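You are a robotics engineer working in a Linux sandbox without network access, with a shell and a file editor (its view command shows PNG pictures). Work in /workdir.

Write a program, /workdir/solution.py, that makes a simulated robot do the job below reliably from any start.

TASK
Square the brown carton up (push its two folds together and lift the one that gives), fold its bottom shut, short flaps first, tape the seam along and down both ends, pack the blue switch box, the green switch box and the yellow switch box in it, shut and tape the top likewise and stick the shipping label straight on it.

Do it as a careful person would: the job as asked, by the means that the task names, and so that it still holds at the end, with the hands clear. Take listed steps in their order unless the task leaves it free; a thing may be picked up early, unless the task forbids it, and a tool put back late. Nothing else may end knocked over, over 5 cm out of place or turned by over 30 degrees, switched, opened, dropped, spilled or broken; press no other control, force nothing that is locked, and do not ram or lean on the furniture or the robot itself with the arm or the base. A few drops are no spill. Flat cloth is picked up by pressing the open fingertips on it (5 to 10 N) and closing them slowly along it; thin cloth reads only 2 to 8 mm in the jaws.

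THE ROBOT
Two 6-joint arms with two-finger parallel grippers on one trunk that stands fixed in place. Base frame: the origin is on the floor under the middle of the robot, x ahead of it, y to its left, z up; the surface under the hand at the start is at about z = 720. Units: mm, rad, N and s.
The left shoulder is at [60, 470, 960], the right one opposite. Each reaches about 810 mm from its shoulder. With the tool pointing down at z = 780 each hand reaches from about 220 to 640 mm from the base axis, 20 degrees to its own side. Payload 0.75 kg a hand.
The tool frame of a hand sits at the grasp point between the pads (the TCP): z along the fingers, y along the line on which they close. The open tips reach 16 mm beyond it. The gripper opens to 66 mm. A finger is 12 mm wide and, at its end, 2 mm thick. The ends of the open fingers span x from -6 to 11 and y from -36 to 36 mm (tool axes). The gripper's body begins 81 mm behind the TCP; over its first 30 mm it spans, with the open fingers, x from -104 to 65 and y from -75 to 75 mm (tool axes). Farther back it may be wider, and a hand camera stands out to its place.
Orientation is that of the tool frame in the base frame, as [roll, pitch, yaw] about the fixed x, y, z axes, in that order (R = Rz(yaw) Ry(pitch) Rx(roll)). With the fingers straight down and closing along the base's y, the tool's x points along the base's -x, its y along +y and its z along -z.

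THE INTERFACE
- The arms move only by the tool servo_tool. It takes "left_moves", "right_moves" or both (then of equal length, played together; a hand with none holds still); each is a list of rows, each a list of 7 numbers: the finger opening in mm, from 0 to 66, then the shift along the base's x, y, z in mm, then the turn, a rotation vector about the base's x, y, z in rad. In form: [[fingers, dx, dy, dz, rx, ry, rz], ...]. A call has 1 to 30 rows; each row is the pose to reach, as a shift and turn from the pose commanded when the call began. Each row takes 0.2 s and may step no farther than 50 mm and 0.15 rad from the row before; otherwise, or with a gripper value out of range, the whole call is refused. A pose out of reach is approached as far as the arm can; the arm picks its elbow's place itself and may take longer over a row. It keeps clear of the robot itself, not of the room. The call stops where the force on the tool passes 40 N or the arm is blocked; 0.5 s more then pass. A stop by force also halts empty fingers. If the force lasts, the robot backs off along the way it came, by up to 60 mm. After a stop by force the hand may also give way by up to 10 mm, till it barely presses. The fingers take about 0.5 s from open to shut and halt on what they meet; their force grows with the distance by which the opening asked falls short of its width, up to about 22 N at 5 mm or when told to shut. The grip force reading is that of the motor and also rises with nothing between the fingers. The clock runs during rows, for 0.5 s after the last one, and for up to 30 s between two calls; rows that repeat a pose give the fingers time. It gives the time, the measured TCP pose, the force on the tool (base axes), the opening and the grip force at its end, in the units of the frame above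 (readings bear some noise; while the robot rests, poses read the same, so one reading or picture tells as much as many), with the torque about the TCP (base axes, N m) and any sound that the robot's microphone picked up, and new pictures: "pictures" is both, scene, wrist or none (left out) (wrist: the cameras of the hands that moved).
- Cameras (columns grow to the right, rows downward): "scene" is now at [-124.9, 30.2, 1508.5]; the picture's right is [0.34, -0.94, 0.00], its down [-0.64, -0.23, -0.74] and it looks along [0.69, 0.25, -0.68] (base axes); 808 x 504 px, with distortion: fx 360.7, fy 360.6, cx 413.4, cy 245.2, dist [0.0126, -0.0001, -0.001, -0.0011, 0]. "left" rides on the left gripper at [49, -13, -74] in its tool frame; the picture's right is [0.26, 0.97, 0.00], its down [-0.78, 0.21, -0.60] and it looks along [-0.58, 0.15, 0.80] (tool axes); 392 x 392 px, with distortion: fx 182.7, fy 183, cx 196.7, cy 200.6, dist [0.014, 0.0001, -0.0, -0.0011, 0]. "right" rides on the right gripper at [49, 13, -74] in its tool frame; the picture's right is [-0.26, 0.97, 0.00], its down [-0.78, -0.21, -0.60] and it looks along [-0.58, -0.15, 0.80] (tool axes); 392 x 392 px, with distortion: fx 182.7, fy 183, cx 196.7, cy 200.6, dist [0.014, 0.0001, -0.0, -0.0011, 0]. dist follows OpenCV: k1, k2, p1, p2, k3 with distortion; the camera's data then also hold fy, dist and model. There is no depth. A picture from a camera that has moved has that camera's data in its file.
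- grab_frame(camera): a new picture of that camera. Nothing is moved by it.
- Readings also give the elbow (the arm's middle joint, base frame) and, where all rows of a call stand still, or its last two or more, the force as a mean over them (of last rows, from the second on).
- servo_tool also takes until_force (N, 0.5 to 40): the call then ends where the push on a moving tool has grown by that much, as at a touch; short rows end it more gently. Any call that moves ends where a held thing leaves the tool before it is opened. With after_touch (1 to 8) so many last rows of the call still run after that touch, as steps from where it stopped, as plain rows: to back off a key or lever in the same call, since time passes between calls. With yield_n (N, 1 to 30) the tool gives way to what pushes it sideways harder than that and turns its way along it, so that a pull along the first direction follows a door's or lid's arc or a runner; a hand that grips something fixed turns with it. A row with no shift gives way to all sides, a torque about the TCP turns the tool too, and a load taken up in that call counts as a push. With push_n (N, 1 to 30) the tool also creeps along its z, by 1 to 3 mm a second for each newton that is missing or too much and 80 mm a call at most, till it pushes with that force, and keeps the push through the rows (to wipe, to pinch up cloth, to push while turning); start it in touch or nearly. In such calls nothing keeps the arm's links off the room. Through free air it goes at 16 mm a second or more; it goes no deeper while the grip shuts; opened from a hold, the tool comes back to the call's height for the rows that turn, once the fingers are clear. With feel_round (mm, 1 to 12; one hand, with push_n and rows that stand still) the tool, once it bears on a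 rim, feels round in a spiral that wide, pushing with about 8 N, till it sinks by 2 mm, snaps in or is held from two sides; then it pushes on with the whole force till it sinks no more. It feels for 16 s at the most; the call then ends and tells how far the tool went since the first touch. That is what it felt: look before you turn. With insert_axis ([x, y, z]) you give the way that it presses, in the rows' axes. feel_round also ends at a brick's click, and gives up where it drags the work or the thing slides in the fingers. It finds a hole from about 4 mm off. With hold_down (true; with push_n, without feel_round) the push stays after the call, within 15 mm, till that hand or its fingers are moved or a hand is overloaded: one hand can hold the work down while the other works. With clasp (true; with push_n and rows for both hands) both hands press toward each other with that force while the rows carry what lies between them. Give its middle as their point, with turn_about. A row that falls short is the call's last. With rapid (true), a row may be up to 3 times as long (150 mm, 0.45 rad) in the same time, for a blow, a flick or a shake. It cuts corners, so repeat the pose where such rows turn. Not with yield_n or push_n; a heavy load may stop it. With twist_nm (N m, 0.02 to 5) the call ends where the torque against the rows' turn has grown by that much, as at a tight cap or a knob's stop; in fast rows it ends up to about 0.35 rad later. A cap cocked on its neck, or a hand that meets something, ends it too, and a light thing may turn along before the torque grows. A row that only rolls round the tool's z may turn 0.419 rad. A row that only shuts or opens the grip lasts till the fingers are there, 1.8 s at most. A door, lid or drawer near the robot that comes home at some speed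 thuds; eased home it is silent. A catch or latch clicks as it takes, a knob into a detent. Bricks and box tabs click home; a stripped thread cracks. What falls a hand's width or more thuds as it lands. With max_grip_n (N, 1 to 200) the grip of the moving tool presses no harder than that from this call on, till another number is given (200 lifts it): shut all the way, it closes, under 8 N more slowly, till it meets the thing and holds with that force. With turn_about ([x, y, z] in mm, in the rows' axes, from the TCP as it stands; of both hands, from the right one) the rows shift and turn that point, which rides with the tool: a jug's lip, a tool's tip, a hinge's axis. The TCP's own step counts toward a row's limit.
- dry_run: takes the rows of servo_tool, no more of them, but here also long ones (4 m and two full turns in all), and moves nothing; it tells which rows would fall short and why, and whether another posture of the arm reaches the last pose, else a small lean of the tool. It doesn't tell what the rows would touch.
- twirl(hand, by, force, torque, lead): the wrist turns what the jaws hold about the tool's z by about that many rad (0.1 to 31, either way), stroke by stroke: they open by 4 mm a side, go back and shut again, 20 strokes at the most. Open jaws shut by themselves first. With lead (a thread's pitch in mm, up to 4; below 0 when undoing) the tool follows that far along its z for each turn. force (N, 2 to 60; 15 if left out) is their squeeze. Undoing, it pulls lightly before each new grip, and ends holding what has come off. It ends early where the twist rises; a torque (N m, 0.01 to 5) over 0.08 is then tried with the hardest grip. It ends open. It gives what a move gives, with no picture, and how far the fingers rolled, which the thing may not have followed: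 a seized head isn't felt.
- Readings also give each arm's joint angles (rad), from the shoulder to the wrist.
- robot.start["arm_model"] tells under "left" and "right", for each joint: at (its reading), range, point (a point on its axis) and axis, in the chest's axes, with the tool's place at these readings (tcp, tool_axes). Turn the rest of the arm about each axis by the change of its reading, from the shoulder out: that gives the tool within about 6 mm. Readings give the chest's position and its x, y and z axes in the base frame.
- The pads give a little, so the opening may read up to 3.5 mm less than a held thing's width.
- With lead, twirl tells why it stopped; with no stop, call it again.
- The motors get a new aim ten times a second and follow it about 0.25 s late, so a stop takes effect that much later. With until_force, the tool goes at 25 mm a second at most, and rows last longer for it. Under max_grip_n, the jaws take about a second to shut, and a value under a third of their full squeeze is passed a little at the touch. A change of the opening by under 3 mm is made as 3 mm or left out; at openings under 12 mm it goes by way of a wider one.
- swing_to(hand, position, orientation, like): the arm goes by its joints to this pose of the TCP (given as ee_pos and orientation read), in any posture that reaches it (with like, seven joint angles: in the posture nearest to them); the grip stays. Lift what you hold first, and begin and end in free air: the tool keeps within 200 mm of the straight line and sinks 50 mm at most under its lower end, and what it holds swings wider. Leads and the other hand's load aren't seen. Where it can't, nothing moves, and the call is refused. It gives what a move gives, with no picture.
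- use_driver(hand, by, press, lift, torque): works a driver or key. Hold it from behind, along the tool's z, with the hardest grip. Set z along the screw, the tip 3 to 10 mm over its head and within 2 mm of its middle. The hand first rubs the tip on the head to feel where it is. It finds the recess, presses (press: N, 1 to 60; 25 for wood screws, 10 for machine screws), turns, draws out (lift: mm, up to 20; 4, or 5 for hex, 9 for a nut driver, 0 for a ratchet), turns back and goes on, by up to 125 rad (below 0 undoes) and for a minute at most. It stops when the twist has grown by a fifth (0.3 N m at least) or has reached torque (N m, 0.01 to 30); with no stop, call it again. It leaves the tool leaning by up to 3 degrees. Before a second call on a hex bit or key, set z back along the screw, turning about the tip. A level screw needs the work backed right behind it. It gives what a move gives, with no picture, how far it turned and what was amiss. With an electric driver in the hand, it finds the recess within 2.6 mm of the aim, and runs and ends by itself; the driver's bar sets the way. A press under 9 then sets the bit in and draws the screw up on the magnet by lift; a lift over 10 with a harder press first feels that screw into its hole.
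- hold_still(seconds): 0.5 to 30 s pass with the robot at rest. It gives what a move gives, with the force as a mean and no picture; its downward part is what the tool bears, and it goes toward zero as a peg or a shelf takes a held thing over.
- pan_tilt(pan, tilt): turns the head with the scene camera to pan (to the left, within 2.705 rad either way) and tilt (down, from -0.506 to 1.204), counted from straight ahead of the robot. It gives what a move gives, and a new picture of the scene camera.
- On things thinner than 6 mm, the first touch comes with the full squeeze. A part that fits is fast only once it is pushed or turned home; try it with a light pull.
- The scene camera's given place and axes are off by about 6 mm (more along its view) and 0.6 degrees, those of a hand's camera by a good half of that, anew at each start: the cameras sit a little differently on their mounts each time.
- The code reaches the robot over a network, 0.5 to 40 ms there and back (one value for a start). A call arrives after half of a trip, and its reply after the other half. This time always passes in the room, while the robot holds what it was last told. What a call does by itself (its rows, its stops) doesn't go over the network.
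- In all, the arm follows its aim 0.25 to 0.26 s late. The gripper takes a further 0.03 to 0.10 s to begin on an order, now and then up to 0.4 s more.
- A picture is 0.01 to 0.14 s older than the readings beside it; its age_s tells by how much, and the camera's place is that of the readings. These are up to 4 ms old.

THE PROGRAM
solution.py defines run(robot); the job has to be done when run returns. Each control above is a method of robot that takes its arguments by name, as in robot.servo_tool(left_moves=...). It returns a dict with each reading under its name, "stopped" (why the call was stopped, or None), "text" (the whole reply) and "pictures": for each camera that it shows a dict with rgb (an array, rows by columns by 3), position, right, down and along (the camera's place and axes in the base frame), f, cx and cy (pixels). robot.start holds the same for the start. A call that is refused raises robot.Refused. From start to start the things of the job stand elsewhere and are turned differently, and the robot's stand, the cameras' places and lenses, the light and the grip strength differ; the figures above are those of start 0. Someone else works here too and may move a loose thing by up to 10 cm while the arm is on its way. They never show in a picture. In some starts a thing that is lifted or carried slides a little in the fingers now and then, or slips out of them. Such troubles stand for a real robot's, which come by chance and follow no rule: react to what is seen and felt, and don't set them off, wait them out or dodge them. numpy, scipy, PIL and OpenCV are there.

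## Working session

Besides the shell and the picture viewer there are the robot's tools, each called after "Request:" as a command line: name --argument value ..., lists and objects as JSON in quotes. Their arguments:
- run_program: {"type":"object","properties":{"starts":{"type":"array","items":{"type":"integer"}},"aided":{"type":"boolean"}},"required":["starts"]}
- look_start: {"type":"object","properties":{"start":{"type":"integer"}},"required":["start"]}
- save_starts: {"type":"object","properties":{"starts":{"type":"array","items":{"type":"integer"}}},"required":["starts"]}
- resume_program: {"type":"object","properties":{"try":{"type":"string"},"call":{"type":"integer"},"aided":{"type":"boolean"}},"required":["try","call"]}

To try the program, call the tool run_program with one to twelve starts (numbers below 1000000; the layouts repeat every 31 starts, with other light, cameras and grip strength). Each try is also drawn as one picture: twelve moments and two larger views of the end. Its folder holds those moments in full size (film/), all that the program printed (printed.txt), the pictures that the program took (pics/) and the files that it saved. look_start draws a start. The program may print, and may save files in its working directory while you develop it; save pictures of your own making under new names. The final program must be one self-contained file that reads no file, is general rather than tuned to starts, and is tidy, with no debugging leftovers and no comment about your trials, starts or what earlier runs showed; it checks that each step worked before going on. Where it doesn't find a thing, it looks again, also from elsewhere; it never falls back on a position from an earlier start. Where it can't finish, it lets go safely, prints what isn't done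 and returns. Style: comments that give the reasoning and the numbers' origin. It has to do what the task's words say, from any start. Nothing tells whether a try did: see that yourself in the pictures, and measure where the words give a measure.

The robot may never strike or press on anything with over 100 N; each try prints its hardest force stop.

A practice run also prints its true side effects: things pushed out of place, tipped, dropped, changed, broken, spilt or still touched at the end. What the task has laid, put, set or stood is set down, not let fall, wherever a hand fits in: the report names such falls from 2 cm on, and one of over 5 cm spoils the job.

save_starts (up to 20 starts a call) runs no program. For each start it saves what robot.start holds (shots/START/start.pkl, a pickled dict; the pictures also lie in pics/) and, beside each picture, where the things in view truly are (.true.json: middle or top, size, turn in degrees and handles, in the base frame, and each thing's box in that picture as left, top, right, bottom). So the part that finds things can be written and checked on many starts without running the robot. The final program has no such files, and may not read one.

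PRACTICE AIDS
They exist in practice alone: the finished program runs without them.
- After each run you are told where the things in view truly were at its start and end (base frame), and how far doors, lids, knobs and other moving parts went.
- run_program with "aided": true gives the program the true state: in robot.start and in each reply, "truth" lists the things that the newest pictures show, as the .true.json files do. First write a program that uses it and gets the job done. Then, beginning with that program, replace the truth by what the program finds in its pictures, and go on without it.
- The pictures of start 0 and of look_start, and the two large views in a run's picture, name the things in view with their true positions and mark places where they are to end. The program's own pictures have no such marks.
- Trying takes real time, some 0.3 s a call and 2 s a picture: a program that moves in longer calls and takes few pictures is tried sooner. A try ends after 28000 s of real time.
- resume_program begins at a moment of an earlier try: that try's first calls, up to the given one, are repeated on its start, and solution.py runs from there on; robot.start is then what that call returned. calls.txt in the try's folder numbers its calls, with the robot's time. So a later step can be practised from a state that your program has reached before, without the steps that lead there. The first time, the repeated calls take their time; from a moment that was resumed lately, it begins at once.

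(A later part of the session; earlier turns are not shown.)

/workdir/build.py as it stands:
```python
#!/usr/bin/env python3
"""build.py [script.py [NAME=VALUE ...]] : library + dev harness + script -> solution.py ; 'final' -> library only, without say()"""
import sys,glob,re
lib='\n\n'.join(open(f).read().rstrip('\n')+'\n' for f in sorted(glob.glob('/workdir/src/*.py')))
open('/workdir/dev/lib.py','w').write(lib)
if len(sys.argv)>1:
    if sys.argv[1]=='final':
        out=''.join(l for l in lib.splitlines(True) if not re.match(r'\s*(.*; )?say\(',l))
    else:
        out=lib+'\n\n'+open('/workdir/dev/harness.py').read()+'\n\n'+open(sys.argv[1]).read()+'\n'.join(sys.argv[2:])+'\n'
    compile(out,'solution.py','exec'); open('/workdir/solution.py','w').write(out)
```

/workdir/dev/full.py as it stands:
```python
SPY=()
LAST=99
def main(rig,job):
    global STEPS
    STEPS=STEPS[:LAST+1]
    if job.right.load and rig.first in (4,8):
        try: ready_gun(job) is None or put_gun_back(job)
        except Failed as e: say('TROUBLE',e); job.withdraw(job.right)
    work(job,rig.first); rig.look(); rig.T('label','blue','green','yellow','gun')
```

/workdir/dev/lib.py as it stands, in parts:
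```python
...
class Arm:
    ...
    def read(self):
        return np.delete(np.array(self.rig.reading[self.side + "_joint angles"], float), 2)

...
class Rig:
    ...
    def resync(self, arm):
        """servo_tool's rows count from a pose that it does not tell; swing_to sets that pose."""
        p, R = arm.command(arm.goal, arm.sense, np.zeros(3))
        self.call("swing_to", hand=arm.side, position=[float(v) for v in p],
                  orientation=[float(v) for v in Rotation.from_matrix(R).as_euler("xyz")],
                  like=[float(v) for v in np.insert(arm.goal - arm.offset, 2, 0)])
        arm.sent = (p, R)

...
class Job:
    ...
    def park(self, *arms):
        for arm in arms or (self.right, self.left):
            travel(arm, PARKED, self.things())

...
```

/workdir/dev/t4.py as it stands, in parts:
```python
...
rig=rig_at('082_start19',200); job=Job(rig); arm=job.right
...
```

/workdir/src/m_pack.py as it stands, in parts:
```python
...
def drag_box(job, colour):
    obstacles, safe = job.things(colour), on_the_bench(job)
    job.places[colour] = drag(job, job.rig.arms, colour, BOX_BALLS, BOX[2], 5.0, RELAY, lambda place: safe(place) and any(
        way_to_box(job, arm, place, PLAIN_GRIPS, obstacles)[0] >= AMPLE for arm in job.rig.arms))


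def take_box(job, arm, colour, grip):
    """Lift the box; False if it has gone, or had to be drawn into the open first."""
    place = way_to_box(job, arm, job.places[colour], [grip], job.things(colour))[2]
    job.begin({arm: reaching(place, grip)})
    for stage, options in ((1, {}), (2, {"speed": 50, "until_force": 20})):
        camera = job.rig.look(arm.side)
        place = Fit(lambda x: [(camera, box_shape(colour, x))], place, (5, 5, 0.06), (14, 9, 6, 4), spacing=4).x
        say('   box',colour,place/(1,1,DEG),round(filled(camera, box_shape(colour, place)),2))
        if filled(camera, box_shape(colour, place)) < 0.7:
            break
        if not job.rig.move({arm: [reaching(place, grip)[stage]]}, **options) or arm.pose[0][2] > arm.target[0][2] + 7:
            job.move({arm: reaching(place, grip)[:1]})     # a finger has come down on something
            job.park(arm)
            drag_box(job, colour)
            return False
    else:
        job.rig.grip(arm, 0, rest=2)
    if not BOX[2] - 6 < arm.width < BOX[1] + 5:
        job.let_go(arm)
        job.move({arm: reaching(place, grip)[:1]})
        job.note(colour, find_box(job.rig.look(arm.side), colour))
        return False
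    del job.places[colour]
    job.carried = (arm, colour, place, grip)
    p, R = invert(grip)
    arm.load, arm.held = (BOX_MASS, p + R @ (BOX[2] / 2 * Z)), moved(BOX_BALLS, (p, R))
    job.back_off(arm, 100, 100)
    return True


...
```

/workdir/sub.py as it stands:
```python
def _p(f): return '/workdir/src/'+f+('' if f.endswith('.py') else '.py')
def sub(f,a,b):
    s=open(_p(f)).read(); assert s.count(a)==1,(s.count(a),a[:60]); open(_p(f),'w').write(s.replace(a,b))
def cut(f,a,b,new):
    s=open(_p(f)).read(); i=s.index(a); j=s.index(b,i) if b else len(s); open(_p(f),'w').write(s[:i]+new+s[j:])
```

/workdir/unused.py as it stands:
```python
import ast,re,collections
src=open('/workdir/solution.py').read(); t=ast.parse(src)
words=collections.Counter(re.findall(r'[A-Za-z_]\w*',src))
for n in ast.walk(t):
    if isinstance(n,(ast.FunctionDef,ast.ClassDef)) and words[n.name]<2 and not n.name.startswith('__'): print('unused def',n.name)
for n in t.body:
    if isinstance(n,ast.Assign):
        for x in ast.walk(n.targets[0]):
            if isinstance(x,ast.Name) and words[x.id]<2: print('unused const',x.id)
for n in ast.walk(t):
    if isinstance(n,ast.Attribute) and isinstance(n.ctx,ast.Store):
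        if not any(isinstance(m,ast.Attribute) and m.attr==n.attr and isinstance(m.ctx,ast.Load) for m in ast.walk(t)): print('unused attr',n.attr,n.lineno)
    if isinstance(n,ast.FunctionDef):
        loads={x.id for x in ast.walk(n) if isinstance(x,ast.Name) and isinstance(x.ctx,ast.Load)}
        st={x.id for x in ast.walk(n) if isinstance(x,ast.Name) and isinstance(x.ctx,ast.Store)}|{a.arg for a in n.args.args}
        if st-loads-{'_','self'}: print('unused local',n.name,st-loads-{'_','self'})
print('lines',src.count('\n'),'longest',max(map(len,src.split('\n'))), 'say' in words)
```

```bash
cd /workdir; cat > e.py <<'EOF'
from sub import *
sub('m_pack.py','''            job.park(arm)
            drag_box(job, colour)
''','''            job.rig.resync(arm)
            job.park(arm)
            drag_box(job, colour)
''')
EOF
python3 e.py; grep -v "gun?" runs/113_start203/log.txt | cut -c1-150
```

```text
match 0.04
resumed /workdir/runs/110_start203 279
== STEP 6 packing the boxes call 279
     found upright [ 409.7 -202.5  -69.1] corner 90 flaps [ 0.  7. -2.  2.] share 0.89
#283 k_inside.begin R 405 -204 934 e -3 -1 1 a0 F -4 -3 -1 w66 |  
     found upright [ 409.7 -202.5  -69.1] corner 90 flaps [ 0.  8. -2.  2.] share 0.90
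   shift blue [362.5  85.2   2. ] ('left', array([340. ,  20. ,  60.3]))
#290 take_box.begin L 393 85 856 e 0 -2 -1 a0 F -2 4 1 w66 |  
   box blue [364.9  83.5   2.3] 1.0
#292 t_box.take_box L 395 83 780 e 0 -1 -2 a0 F 0 -2 1 w66 |  
   box blue [364.3  84.1   2. ] 1.0
#294 t_box.take_box L 394 85 746 e -1 -0 -1 a0 F 0 0 2 w66 |  
#295 t_box.take_box L 394 85 746 e -0 -0 -1 a0 F -2 2 4 w51 |  
#296 e_box.back_off L 394 85 848 e -0 0 1 a0 F 2 -0 -4 w51 |  
   !298 stopped in row 4 (left hand): the held thing left the tool; the commanded pose is now the measured one
   TROUBLE the left hand has lost what it held
#299 ithdraw.let_go L 354 41 770 e -0 -0 -0 a0 F 2 -4 -2 w14 |  
#300 epeat.withdraw L 357 37 825 e 2 -4 10 a1 F 0 -1 -2 w14 |  
#301 epeat.withdraw L 356 39 870 e 1 -3 10 a1 F -0 -1 -0 w14 |  
#302 epeat.withdraw L 357 39 929 e 2 -3 9 a1 F -0 -0 -2 w14 |  
     found upright [ 409.8 -202.6  -69.1] corner 90 flaps [ 0.  9. -2.  2.] share 0.89
     found upright [ 409.8 -202.7  -69. ] corner 90 flaps [ 0.  9. -2.  2.] share 0.89
   box blue [358.5   5.5  61.5] 1.0
#316 _next.take_box R 372 33 783 e -1 1 1 a1 F -0 0 2 w66 |  
   box blue [357.7   5.7  61.4] 1.0
#318 _next.take_box R 371 30 747 e -1 -2 0 a0 F -2 -3 1 w66 |  
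#319 _next.take_box R 371 32 748 e -1 -0 1 a1 F -2 -2 3 w51 |  
#320 e_box.back_off R 373 33 853 e 1 1 6 a1 F 0 1 -4 w51 |  
#324 ck_next.put_in R 439 -162 771 e -0 -0 4 a1 F 0 0 -1 w51 |  
   tight 325 pack_next.put_in r furn -7 arms 649 things 168
#325 ck_next.put_in R 438 -165 755 e -2 -2 1 a0 F -2 -3 2 w51 |  
#326 put_in.let_go R 439 -164 756 e -1 -1 2 a1 F -0 -0 2 w61 |  
#327 ck_next.put_in R 439 -164 958 e -1 -1 4 a1 F 0 1 -2 w61 |  
     found upright [ 409.6 -202.3  -69.1] corner 90 flaps [ 0. 10. -2.  2.] share 0.88
#332 k_inside.begin R 407 -201 935 e -1 2 2 a1 F -3 -2 -1 w66 |  
   inside blue [-20.   9.  26.]
   room 6.636873830174025 110.0 24.0 0
#335 ake_room.begin R 447 -214 935 e 1 0 4 a1 F 4 3 -0 w0 |  
#337 next.make_room R 446 -216 799 e 1 -1 5 a1 F -0 1 1 w0 |  
#338 next.make_room R 445 -215 766 e -0 -0 4 a1 F 0 0 1 w0 |  
#339 next.make_room R 435 -179 767 e 5 -4 6 a1 F -2 -3 3 w66 |  
#340 next.make_room R 437 -193 933 e 1 -1 2 a1 F 0 -0 -3 w66 |  
     found upright [ 406.  -182.5  -67.9] corner 90 flaps [ 0. 10. -2.  2.] share 0.89
   inside blue [-59.   6.  29.]
   shift green [510.6 203.8  -0.3] ('left', array([340. ,  20. , 240.3]))
#347 take_box.begin L 475 201 858 e 0 -3 1 a0 F -2 2 -1 w66 |  
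   box green [511.1 201.4  -0.8] 1.0
#349 t_box.take_box L 472 203 782 e -3 1 0 a0 F 1 -0 1 w66 |  
   box green [511.  201.4  -0.9] 1.0
#351 t_box.take_box L 472 203 746 e -3 1 -1 a1 F -1 1 1 w66 |  
#352 t_box.take_box L 472 204 745 e -3 1 -2 a1 F -1 0 2 w51 |  
#353 e_box.back_off L 474 202 847 e -1 -0 -0 a0 F 0 -0 -4 w51 |  
#356 x.set_box_down L 356 51 761 e -2 -0 -1 a0 F 1 -1 -1 w51 |  
   tight 357 ift_box.set_box_down l furn -15 arms 130 things 99
#357 x.set_box_down L 355 51 746 e -3 0 -1 a0 F -2 2 2 w51 |  
#358 ox_down.let_go L 355 52 744 e -3 1 -3 a0 F -3 3 1 w66 |  
#359 _down.back_off L 357 51 836 e -1 -0 -1 a0 F -1 -1 -3 w66 |  
     found upright [ 405.9 -182.4  -68. ] corner 90 flaps [ 0. 10. -2.  2.] share 0.90
   inside blue [-59.   8.  29.]
   box green [337.2  17.   60.6] 1.0
#369 _next.take_box R 352 42 786 e -1 -1 4 a1 F 0 0 1 w66 |  
   box green [337.3  17.4  60.5] 1.0
#371 _next.take_box R 352 43 751 e -0 -0 4 a1 F -2 -3 2 w66 |  
#372 _next.take_box R 351 44 751 e -1 1 3 a1 F -2 -2 1 w51 |  
#373 e_box.back_off R 352 44 853 e -0 0 6 a1 F -1 1 -4 w51 |  
#377 ck_next.put_in R 454 -191 767 e -1 0 1 a1 F -2 1 -1 w51 |  
   tight 378 pack_next.put_in r furn -7 arms 677 things 191
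#378 ck_next.put_in R 455 -193 757 e -1 -1 3 a1 F -4 -3 4 w51 |  
#379 put_in.let_go R 454 -192 756 e -1 -1 2 a1 F -2 -1 0 w61 |  
#380 ck_next.put_in R 456 -193 957 e 1 -1 3 a1 F 0 -0 -2 w61 |  
     found upright [ 406.  -182.6  -68. ] corner 90 flaps [ 0. 11. -2.  2.] share 0.89
#385 k_inside.begin R 405 -181 937 e 1 2 4 a1 F -1 -2 -0 w66 |  
   inside blue [-55.   7.  28.]
   inside green [24. 10. 28.]
   room -27.144108222774552 -3.1571372956596875 -15.15062275921712 0
#388 ake_room.begin R 429 -159 935 e 1 -2 3 a1 F 2 3 -0 w0 |  
#390 next.make_room R 428 -157 797 e 1 1 4 a1 F 1 0 2 w0 |  
#391 next.make_room R 428 -158 766 e 1 -0 4 a1 F 1 1 2 w0 |  
#392 next.make_room R 427 -155 766 e 0 -0 4 a1 F -2 -3 0 w66 |  
#393 next.make_room R 438 -183 766 e -2 5 5 a1 F 2 4 -2 w66 |  
#394 next.make_room R 435 -171 935 e 2 0 3 a1 F 1 1 -2 w66 |  
     found upright [ 408.1 -179.5  -68.1] corner 90 flaps [ 0. 11. -1.  2.] share 0.89
   inside blue [-82.   4.  27.]
   inside green [83.  6. 31.]
   shift yellow [342.1 154.   21.9] ('left', array([340. ,  20. ,  60.3]))
   box yellow [343.3 153.6  21.8] 1.0
#402 t_box.take_box L 342 154 780 e -2 0 -2 a0 F 0 0 2 w66 |  
   box yellow [343.4 154.3  21.8] 1.0
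#404 t_box.take_box L 343 156 746 e -1 1 -1 a0 F 1 0 2 w66 |  
#405 t_box.take_box L 343 156 745 e -1 1 -2 a0 F 1 -2 10 w51 |  
   !406 stopped in row 5 (left hand): the held thing left the tool; the commanded pose is now the measured one
   TROUBLE the left hand has lost what it held
#407 ithdraw.let_go R 408 -179 938 e 1 0 5 a1 F 0 1 -1 w66 |  
#408 epeat.withdraw R 411 -177 955 e 2 2 7 a1 F -0 1 -2 w66 |  
#409 epeat.withdraw R 412 -176 968 e 1 2 5 a1 F -2 -0 -1 w66 |  
#410 epeat.withdraw R 414 -177 990 e 1 0 8 a1 F -3 -3 -1 w66 |  
#412 ithdraw.let_go L 346 152 853 e 1 -1 2 a0 F -0 -0 -2 w14 |  
#413 epeat.withdraw L 347 151 902 e 3 -2 6 a1 F -0 -0 -3 w14 |  
#414 epeat.withdraw L 347 151 947 e 2 -2 6 a1 F 1 0 -3 w14 |  
#415 epeat.withdraw L 346 151 1007 e 1 -2 6 a1 F -0 -0 -2 w14 |  
     found upright [ 408.2 -179.6  -68.2] corner 90 flaps [ 0. 11. -1.  2.] share 0.89
   inside blue [-82.   5.  27.]
   inside green [82.  6. 31.]
     found upright [ 408.2 -179.7  -68.2] corner 90 flaps [ 0. 12. -1.  2.] share 0.89
   inside blue [-83.   5.  27.]
   inside green [82.  6. 31.]
   shift yellow [337.7 142.3  19.6] ('left', array([340. ,  20. ,  60.3]))
#430 take_box.begin L 339 141 855 e 1 -1 -2 a0 F -2 2 1 w66 |  
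   box yellow [338.8 142.8  20.9] 1.0
#432 t_box.take_box L 340 142 782 e 1 -1 -0 a0 F 0 -0 1 w66 |  
   box yellow [338.7 142.9  20.9] 1.0
#434 t_box.take_box L 339 143 746 e -0 0 -1 a0 F -1 -1 2 w66 |  
#435 t_box.take_box L 339 143 746 e 0 -0 -1 a0 F -1 0 10 w51 |  
#436 e_box.back_off L 337 143 848 e -1 0 1 a0 F -0 -1 -4 w51 |  
#438 x.set_box_down L 339 19 762 e -1 -1 -0 a0 F 1 -1 -2 w51 |  
   tight 439 ift_box.set_box_down l furn -15 arms 83 things 99
#439 x.set_box_down L 338 23 746 e -2 2 -1 a1 F -3 5 5 w51 |  
#440 ox_down.let_go L 339 21 746 e -1 1 -1 a0 F -0 -0 1 w66 |  
", line 2742, in main
", line 2626, in work
", line 2607, in <lambda>
", line 2490, in repeat
", line 2607, in <lambda>
", line 2222, in pack_next
", line 2114, in shift_box
", line 2076, in set_box_down
", line 1164, in back_off
", line 1160, in move
", line 336, in move
", line 2701, in play
", line 280, in play
", line 2684, in call
RuntimeError: MAXCALL

calls 440 sim 848 real 392 cpu 68
```

```bash
cd /workdir; python3 - <<'EOF'
import glob,re
for f in sorted(glob.glob('runs/*/log.txt')):
    if int(f.split('/')[1][:3])<80: continue
    L=open(f).read().split('\n')
    for i,l in enumerate(L):
        if 'left the tool' in l and l.strip().startswith('!'):
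            prev=[x for x in L[:i] if x.startswith('#')][-1:]
            nxt=[x for x in L[i:] if x.startswith('#')][:1]
            print(f.split('/')[1], l.strip()[:40], '| prev', prev[0][:44] if prev else '', '| next', nxt[0][:44] if nxt else '')
EOF
```

```text
093_start103 !267 stopped in row 5 (right hand): the  | prev #265 e_gun.back_off R 390 -513 937 e 2 -1 1  | next #268 ithdraw.let_go R 460 -569 935 e 1 -1 1 
093_start93 !440 stopped in row 19 (right hand): the | prev #438 e_gun.back_off R 441 -507 939 e 1 -1 3  | next #441 ithdraw.let_go R 497 -540 1030 e 1 -0 1
093_start95 !52 stopped in row 6 (right hand): the h | prev #51 t_box.take_box R 400 18 747 e -1 2 0 a0  | next #53 ithdraw.let_go R 402 20 846 e 1 0 1 a0 F
093_start95 !263 stopped in row 5 (right hand): the  | prev #262 _next.take_box R 459 17 746 e 0 1 -1 a0 | next #264 ithdraw.let_go R 464 18 854 e 2 2 5 a1 
095_start116 !294 stopped in row 5 (left hand): the h | prev #293 t_box.take_box L 481 200 747 e -1 1 -0  | next #295 ithdraw.let_go L 484 199 843 e 1 0 1 a0
095_start116 !418 stopped in row 5 (left hand): the h | prev #417 t_box.take_box L 329 195 746 e -1 0 -1  | next #419 ithdraw.let_go R 408 -178 938 e 1 1 5 a
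099_start122 !162 stopped in row 5 (right hand): the  | prev #161 epeat.take_gun R 418 -588 735 e -0 0 -1 | next #163 ithdraw.let_go R 423 -590 809 e 1 -0 0 
099_start122 !189 stopped in row 6 (right hand): the  | prev #183 pass.hold_down L 379 -149 909 e -2 1 -0 | next #190 ithdraw.let_go R 495 -540 1073 e 1 -0 1
099_start123 !246 stopped in row 5 (left hand): the h | prev #245 t_box.take_box L 416 126 746 e -0 -1 -1 | next #247 ithdraw.let_go L 418 125 833 e 0 0 0 a0
099_start123 !336 stopped in row 5 (right hand): the  | prev #335 _next.take_box R 355 49 752 e 1 1 4 a1  | next #337 ithdraw.let_go R 356 51 847 e 0 1 2 a0 
099_start123 !520 stopped in row 14 (right hand): the | prev #518 pass.hold_down L 376 -104 831 e 2 0 0 a | next #521 ithdraw.let_go R 485 -369 1043 e 1 1 1 
099_start127 !171 stopped in row 15 (right hand): the | prev #169 pass.hold_down L 383 -152 912 e -1 -1 3 | next #172 ithdraw.let_go R 567 -652 998 e 1 2 0 a
100_start122 !222 stopped in row 8 (right hand): the  | prev #221 epeat.take_gun R 572 -611 735 e 1 1 -1  | next #223 ithdraw.let_go R 575 -612 856 e -0 -0 0
105_start123 !481 stopped in row 21 (right hand): the | prev  | next #482 ithdraw.let_go R 542 -580 1019 e 1 -0 2
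106_start132 !293 stopped in row 4 (left hand): the h | prev #291 e_box.back_off L 378 98 849 e -0 -2 2 a | next #294 ithdraw.let_go R 407 -180 935 e 1 0 2 a
106_start132 !437 stopped in row 4 (right hand): the  | prev #434 pass.hold_down L 377 -121 833 e -1 -2 2 | next #438 ithdraw.let_go R 492 -540 881 e 1 0 1 a
106_start132 !517 stopped in row 11 (right hand): the | prev #510 park.travel L 696 266 1097 e 0 0 0 a0 F | next #518 ithdraw.let_go R 386 -564 765 e -2 0 -1
106_start158 !168 stopped in row 5 (right hand): the  | prev #167 epeat.take_gun R 384 -610 735 e -2 -0 - | next #169 ithdraw.let_go R 390 -611 816 e 0 -0 0 
106_start158 !188 stopped in row 13 (right hand): the | prev #187 epeat.take_gun R 377 -623 734 e -2 -0 - | next #189 ithdraw.let_go R 379 -625 942 e 0 0 0 a
106_start166 !169 stopped in row 6 (right hand): the  | prev #168 epeat.take_gun R 566 -517 735 e -0 2 -1 | next #170 ithdraw.let_go R 571 -518 826 e 0 -0 1 
106_start166 !470 stopped in row 27 (right hand): the | prev #463 pass.hold_down L 382 -125 828 e 0 -1 -2 | next #471 ithdraw.let_go R 524 -560 937 e 1 -0 1 
110_start200 !277 stopped in row 6 (left hand): the h | prev #276 e_box.back_off L 403 153 847 e 0 -0 0 a | next #278 ithdraw.let_go R 405 -183 937 e 2 3 4 a
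110_start203 !52 stopped in row 6 (right hand): the h | prev #51 t_box.take_box R 364 15 747 e -2 1 0 a0  | next #53 ithdraw.let_go R 366 19 854 e 1 2 2 a0 F
110_start206 !409 stopped in row 1 (right hand): the  | prev #408 e_box.back_off R 358 52 854 e 1 1 7 a1  | next #410 ithdraw.let_go R 359 53 870 e 1 2 3 a0 
110_start211 !379 stopped in row 1 (right hand): the  | prev #378 e_box.back_off R 353 47 851 e -0 1 4 a1 | next #380 ithdraw.let_go R 354 49 867 e 1 1 2 a0 
110_start211 !460 stopped in row 6 (right hand): the  | prev #459 epeat.take_gun R 518 -460 736 e 0 -1 0  | next #461 ithdraw.let_go R 522 -459 824 e -0 1 -0
113_start203 !298 stopped in row 4 (left hand): the h | prev #296 e_box.back_off L 394 85 848 e -0 0 1 a0 | next #299 ithdraw.let_go L 354 41 770 e -0 -0 -0 
113_start203 !406 stopped in row 5 (left hand): the h | prev #405 t_box.take_box L 343 156 745 e -1 1 -2  | next #407 ithdraw.let_go R 408 -179 938 e 1 0 5 a
```

```bash
cd /workdir; python3 build.py dev/full.py LAST=6 MAXCALL=296
```

```text
(no output)
```

Request:
resume_program --try "110_start208" --call 280

```text
start 208: the program ran to its end; ended at 587 s after 15 calls; force stops 0; side effects: none; picture: runs/114_start208/film.png
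truly, at the start (base frame, mm): brown carton middle [483.0, 10.0, 722.0], turned -99.0 degrees; blue switch box middle [287.0, 55.0, 743.0], turned -92.0 degrees; brown carton inside top [439.0, 17.0, 803.0], turned -99.0 degrees; green switch box middle [397.0, 218.0, 743.0], turned -6.0 degrees; yellow switch box middle [416.0, 320.0, 743.0], turned 11.0 degrees; shipping label middle [562.0, 293.0, 795.0], turned -105.0 degrees; label feeder middle [587.0, 287.0, 757.0], turned -105.0 degrees; brown carton back bottom flap middle [369.0, -134.0, 731.0], turned to 0.0 degrees (shut 90.0, open 0.0); brown carton front bottom flap middle [393.0, 24.0, 722.0], turned to 0.0 degrees (shut 90.0, open 0.0); brown carton left bottom flap middle [402.0, 53.0, 728.0], turned to 0.0 degrees (shut 90.0, open 0.0); brown carton back wall middle [459.0, -148.0, 731.0], turned to 178.0 degrees (shut 90.0, open 0.0); brown carton left wall middle [488.0, 40.0, 728.0], turned to 2.0 degrees (shut 90.0, open 0.0); brown carton back top flap middle [549.0, -162.0, 731.0], turned to 0.0 degrees (shut 90.0, open 0.0); brown carton left top flap middle [574.0, 27.0, 728.0], turned to 0.0 degrees (shut 90.0, open 0.0); brown carton front top flap middle [574.0, -4.0, 722.0], turned to 0.0 degrees (shut 90.0, open 0.0)
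truly, at the end (base frame, mm): brown carton middle [494.0, -174.0, 772.0], turned -70.0 degrees; blue switch box middle [397.0, -132.0, 750.0], turned 31.0 degrees; green switch box middle [397.0, 218.0, 743.0], turned -6.0 degrees; yellow switch box middle [416.0, 320.0, 743.0], turned 11.0 degrees; shipping label middle [562.0, 293.0, 795.0], turned -105.0 degrees; brown carton right top flap middle [457.0, -307.0, 860.0], turned to -1.4 degrees (shut 90.0, open 0.0); brown carton left top flap middle [378.0, -96.0, 860.0], turned to 0.0 degrees (shut 90.0, open 0.0); brown carton left wall middle [378.0, -96.0, 772.0], turned to 91.5 degrees (shut 90.0, open 0.0); brown carton right wall middle [456.0, -306.0, 772.0], turned to 91.5 degrees (shut 90.0, open 0.0); red tape gun middle [447.0, -428.0, 749.0], turned 21.0 degrees; brown carton left bottom flap middle [391.0, -135.0, 725.0], turned to 89.7 degrees (shut 90.0, open 0.0); brown carton right bottom flap middle [443.0, -267.0, 725.0], turned to 89.8 degrees (shut 90.0, open 0.0); brown carton back top flap middle [340.0, -227.0, 864.0], turned to 1.0 degrees (shut 90.0, open 0.0); brown carton front top flap middle [499.0, -173.0, 863.0], turned to -7.5 degrees (shut 90.0, open 0.0); brown carton back wall middle [340.0, -228.0, 772.0], turned to 88.5 degrees (shut 90.0, open 0.0); brown carton front bottom flap middle [456.0, -189.0, 722.0], turned to 90.0 degrees (shut 90.0, open 0.0)
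truly, parts that move: brown carton back bottom flap turns from 90 (shut) to 0 (open) degrees: 0 at the start, -24.5 to 90.3 on the way, 90 at the end; brown carton front bottom flap turns from 90 (shut) to 0 (open) degrees: 0 at the start, -1.1 to 90.3 on the way, 90 at the end; brown carton left bottom flap turns from 90 (shut) to 0 (open) degrees: 0 at the start, 0 to 104.4 on the way, 89.7 at the end; brown carton back wall turns from 90 (shut) to 0 (open) degrees: 178 at the start, 45 to 178 on the way, 88.5 at the end; brown carton left wall turns from 90 (shut) to 0 (open) degrees: 2 at the start, 2 to 135 on the way, 91.5 at the end; brown carton back top flap turns from 90 (shut) to 0 (open) degrees: 0 at the start, 0 to 3.9 on the way, 1 at the end; brown carton left top flap turns from 90 (shut) to 0 (open) degrees: 0 at the start, 0 to 0 on the way, 0 at the end; brown carton front top flap turns from 90 (shut) to 0 (open) degrees: 0 at the start, -23.4 to 3.5 on the way, -7.5 at the end
```

```bash
cd /workdir; grep -v "gun?" runs/114_start208/log.txt | cut -c1-170 | head -30
```

```text
match 0.0
resumed /workdir/runs/110_start208 281
== STEP 6 packing the boxes call 281
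     found upright [ 402.3 -164.6  -67.3] corner 90 flaps [ 0. 10. -5. -0.] share 0.78
#285 e_carton.begin L 339 -23 817 e -4 -0 -1 a1 F 1 -0 1 w0 |  
#287 e_carton.begin R 460 -305 817 e -1 1 -1 a0 F -2 0 1 w0 |  
#289 move_carton.go L 352 -47 787 e -1 -0 -1 a0 F -0 2 2 w0 | R 451 -283 787 e -1 -0 -0 a0 F 1 -0 1 w0 |  
#290 move_carton.go L 358 -60 788 e -1 0 0 a0 F -4 8 3 w0 | R 448 -271 788 e 1 -2 1 a0 F 4 -3 -3 w0 |  
#291 move_carton.go L 359 -60 788 e 1 0 1 a0 F -5 10 3 w0 | R 448 -272 788 e 2 -3 -0 a1 F 5 -8 -1 w0 |  
#292 move_carton.go L 366 -71 789 e 0 1 1 a0 F -6 12 3 w0 | R 451 -285 789 e 1 -3 1 a0 F 1 -8 0 w0 |  
#293 move_carton.go L 383 -92 787 e 2 2 -0 a0 F -5 11 3 w0 | R 460 -310 787 e 1 -3 -1 a0 F 0 -8 3 w0 |  
#294 move_carton.go L 383 -92 788 e 2 1 0 a0 F -5 12 3 w0 | R 459 -310 786 e 0 -3 -2 a0 F 0 -7 2 w0 |  
#295 move_carton.go L 384 -92 788 e 2 1 0 a0 F -3 8 5 w0 | R 460 -310 787 e 1 -3 -1 a0 F -2 -3 1 w0 |  
#296 move_carton.go L 365 -52 828 e -1 -1 0 a0 F 1 -2 -3 w0 | R 473 -348 828 e -1 1 -0 a0 F 0 -0 -3 w0 |  
", line 2743, in main
", line 2627, in work
", line 2608, in <lambda>
", line 2491, in repeat
", line 2608, in <lambda>
", line 2207, in pack_next
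", line 1976, in carton_at_work
", line 1195, in look_round
", line 1126, in park
", line 981, in travel
", line 345, in swing
", line 2702, in play
", line 280, in play
", line 2685, in call
RuntimeError: MAXCALL
```

```bash
cd /workdir; python3 build.py final; python3 unused.py; grep -n "say\b\|open(\|pickle" solution.py | head; wc -l solution.py; head -40 solution.py; cp solution.py final_a.py
```

```text
unused def run
lines 2609 longest 160 False
2609 solution.py
"""Squares up a flat carton, shuts and tapes its bottom, packs three switch boxes, shuts and tapes its
top and labels it.  STEPS, at the end, lists the job; the sections before it go from geometry, the
arms and the cameras up to the single steps."""
import contextlib
import heapq
import itertools

import cv2
import numpy as np
from scipy.optimize import least_squares
from scipy.spatial.transform import Rotation

cv2.setNumThreads(1)

# ----------------------------------------------------------------------------------------------
# Geometry.  Millimetres, radians and newtons in the base frame; a pose is (point, rotation).
# ----------------------------------------------------------------------------------------------
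X, Y, Z = np.eye(3)
DEG = np.pi / 180
BENCH = 720.0                      # height of the bench top


def vec(*values):
    return np.array(values, float)


def norm(v):
    return float(np.linalg.norm(v))


def unit(v):
    return np.asarray(v, float) / norm(v)


def wrap(angle, period=2 * np.pi):
    return (angle + period / 2) % period - period / 2


def rot_x(a):
    c, s = np.cos(a), np.sin(a)
```

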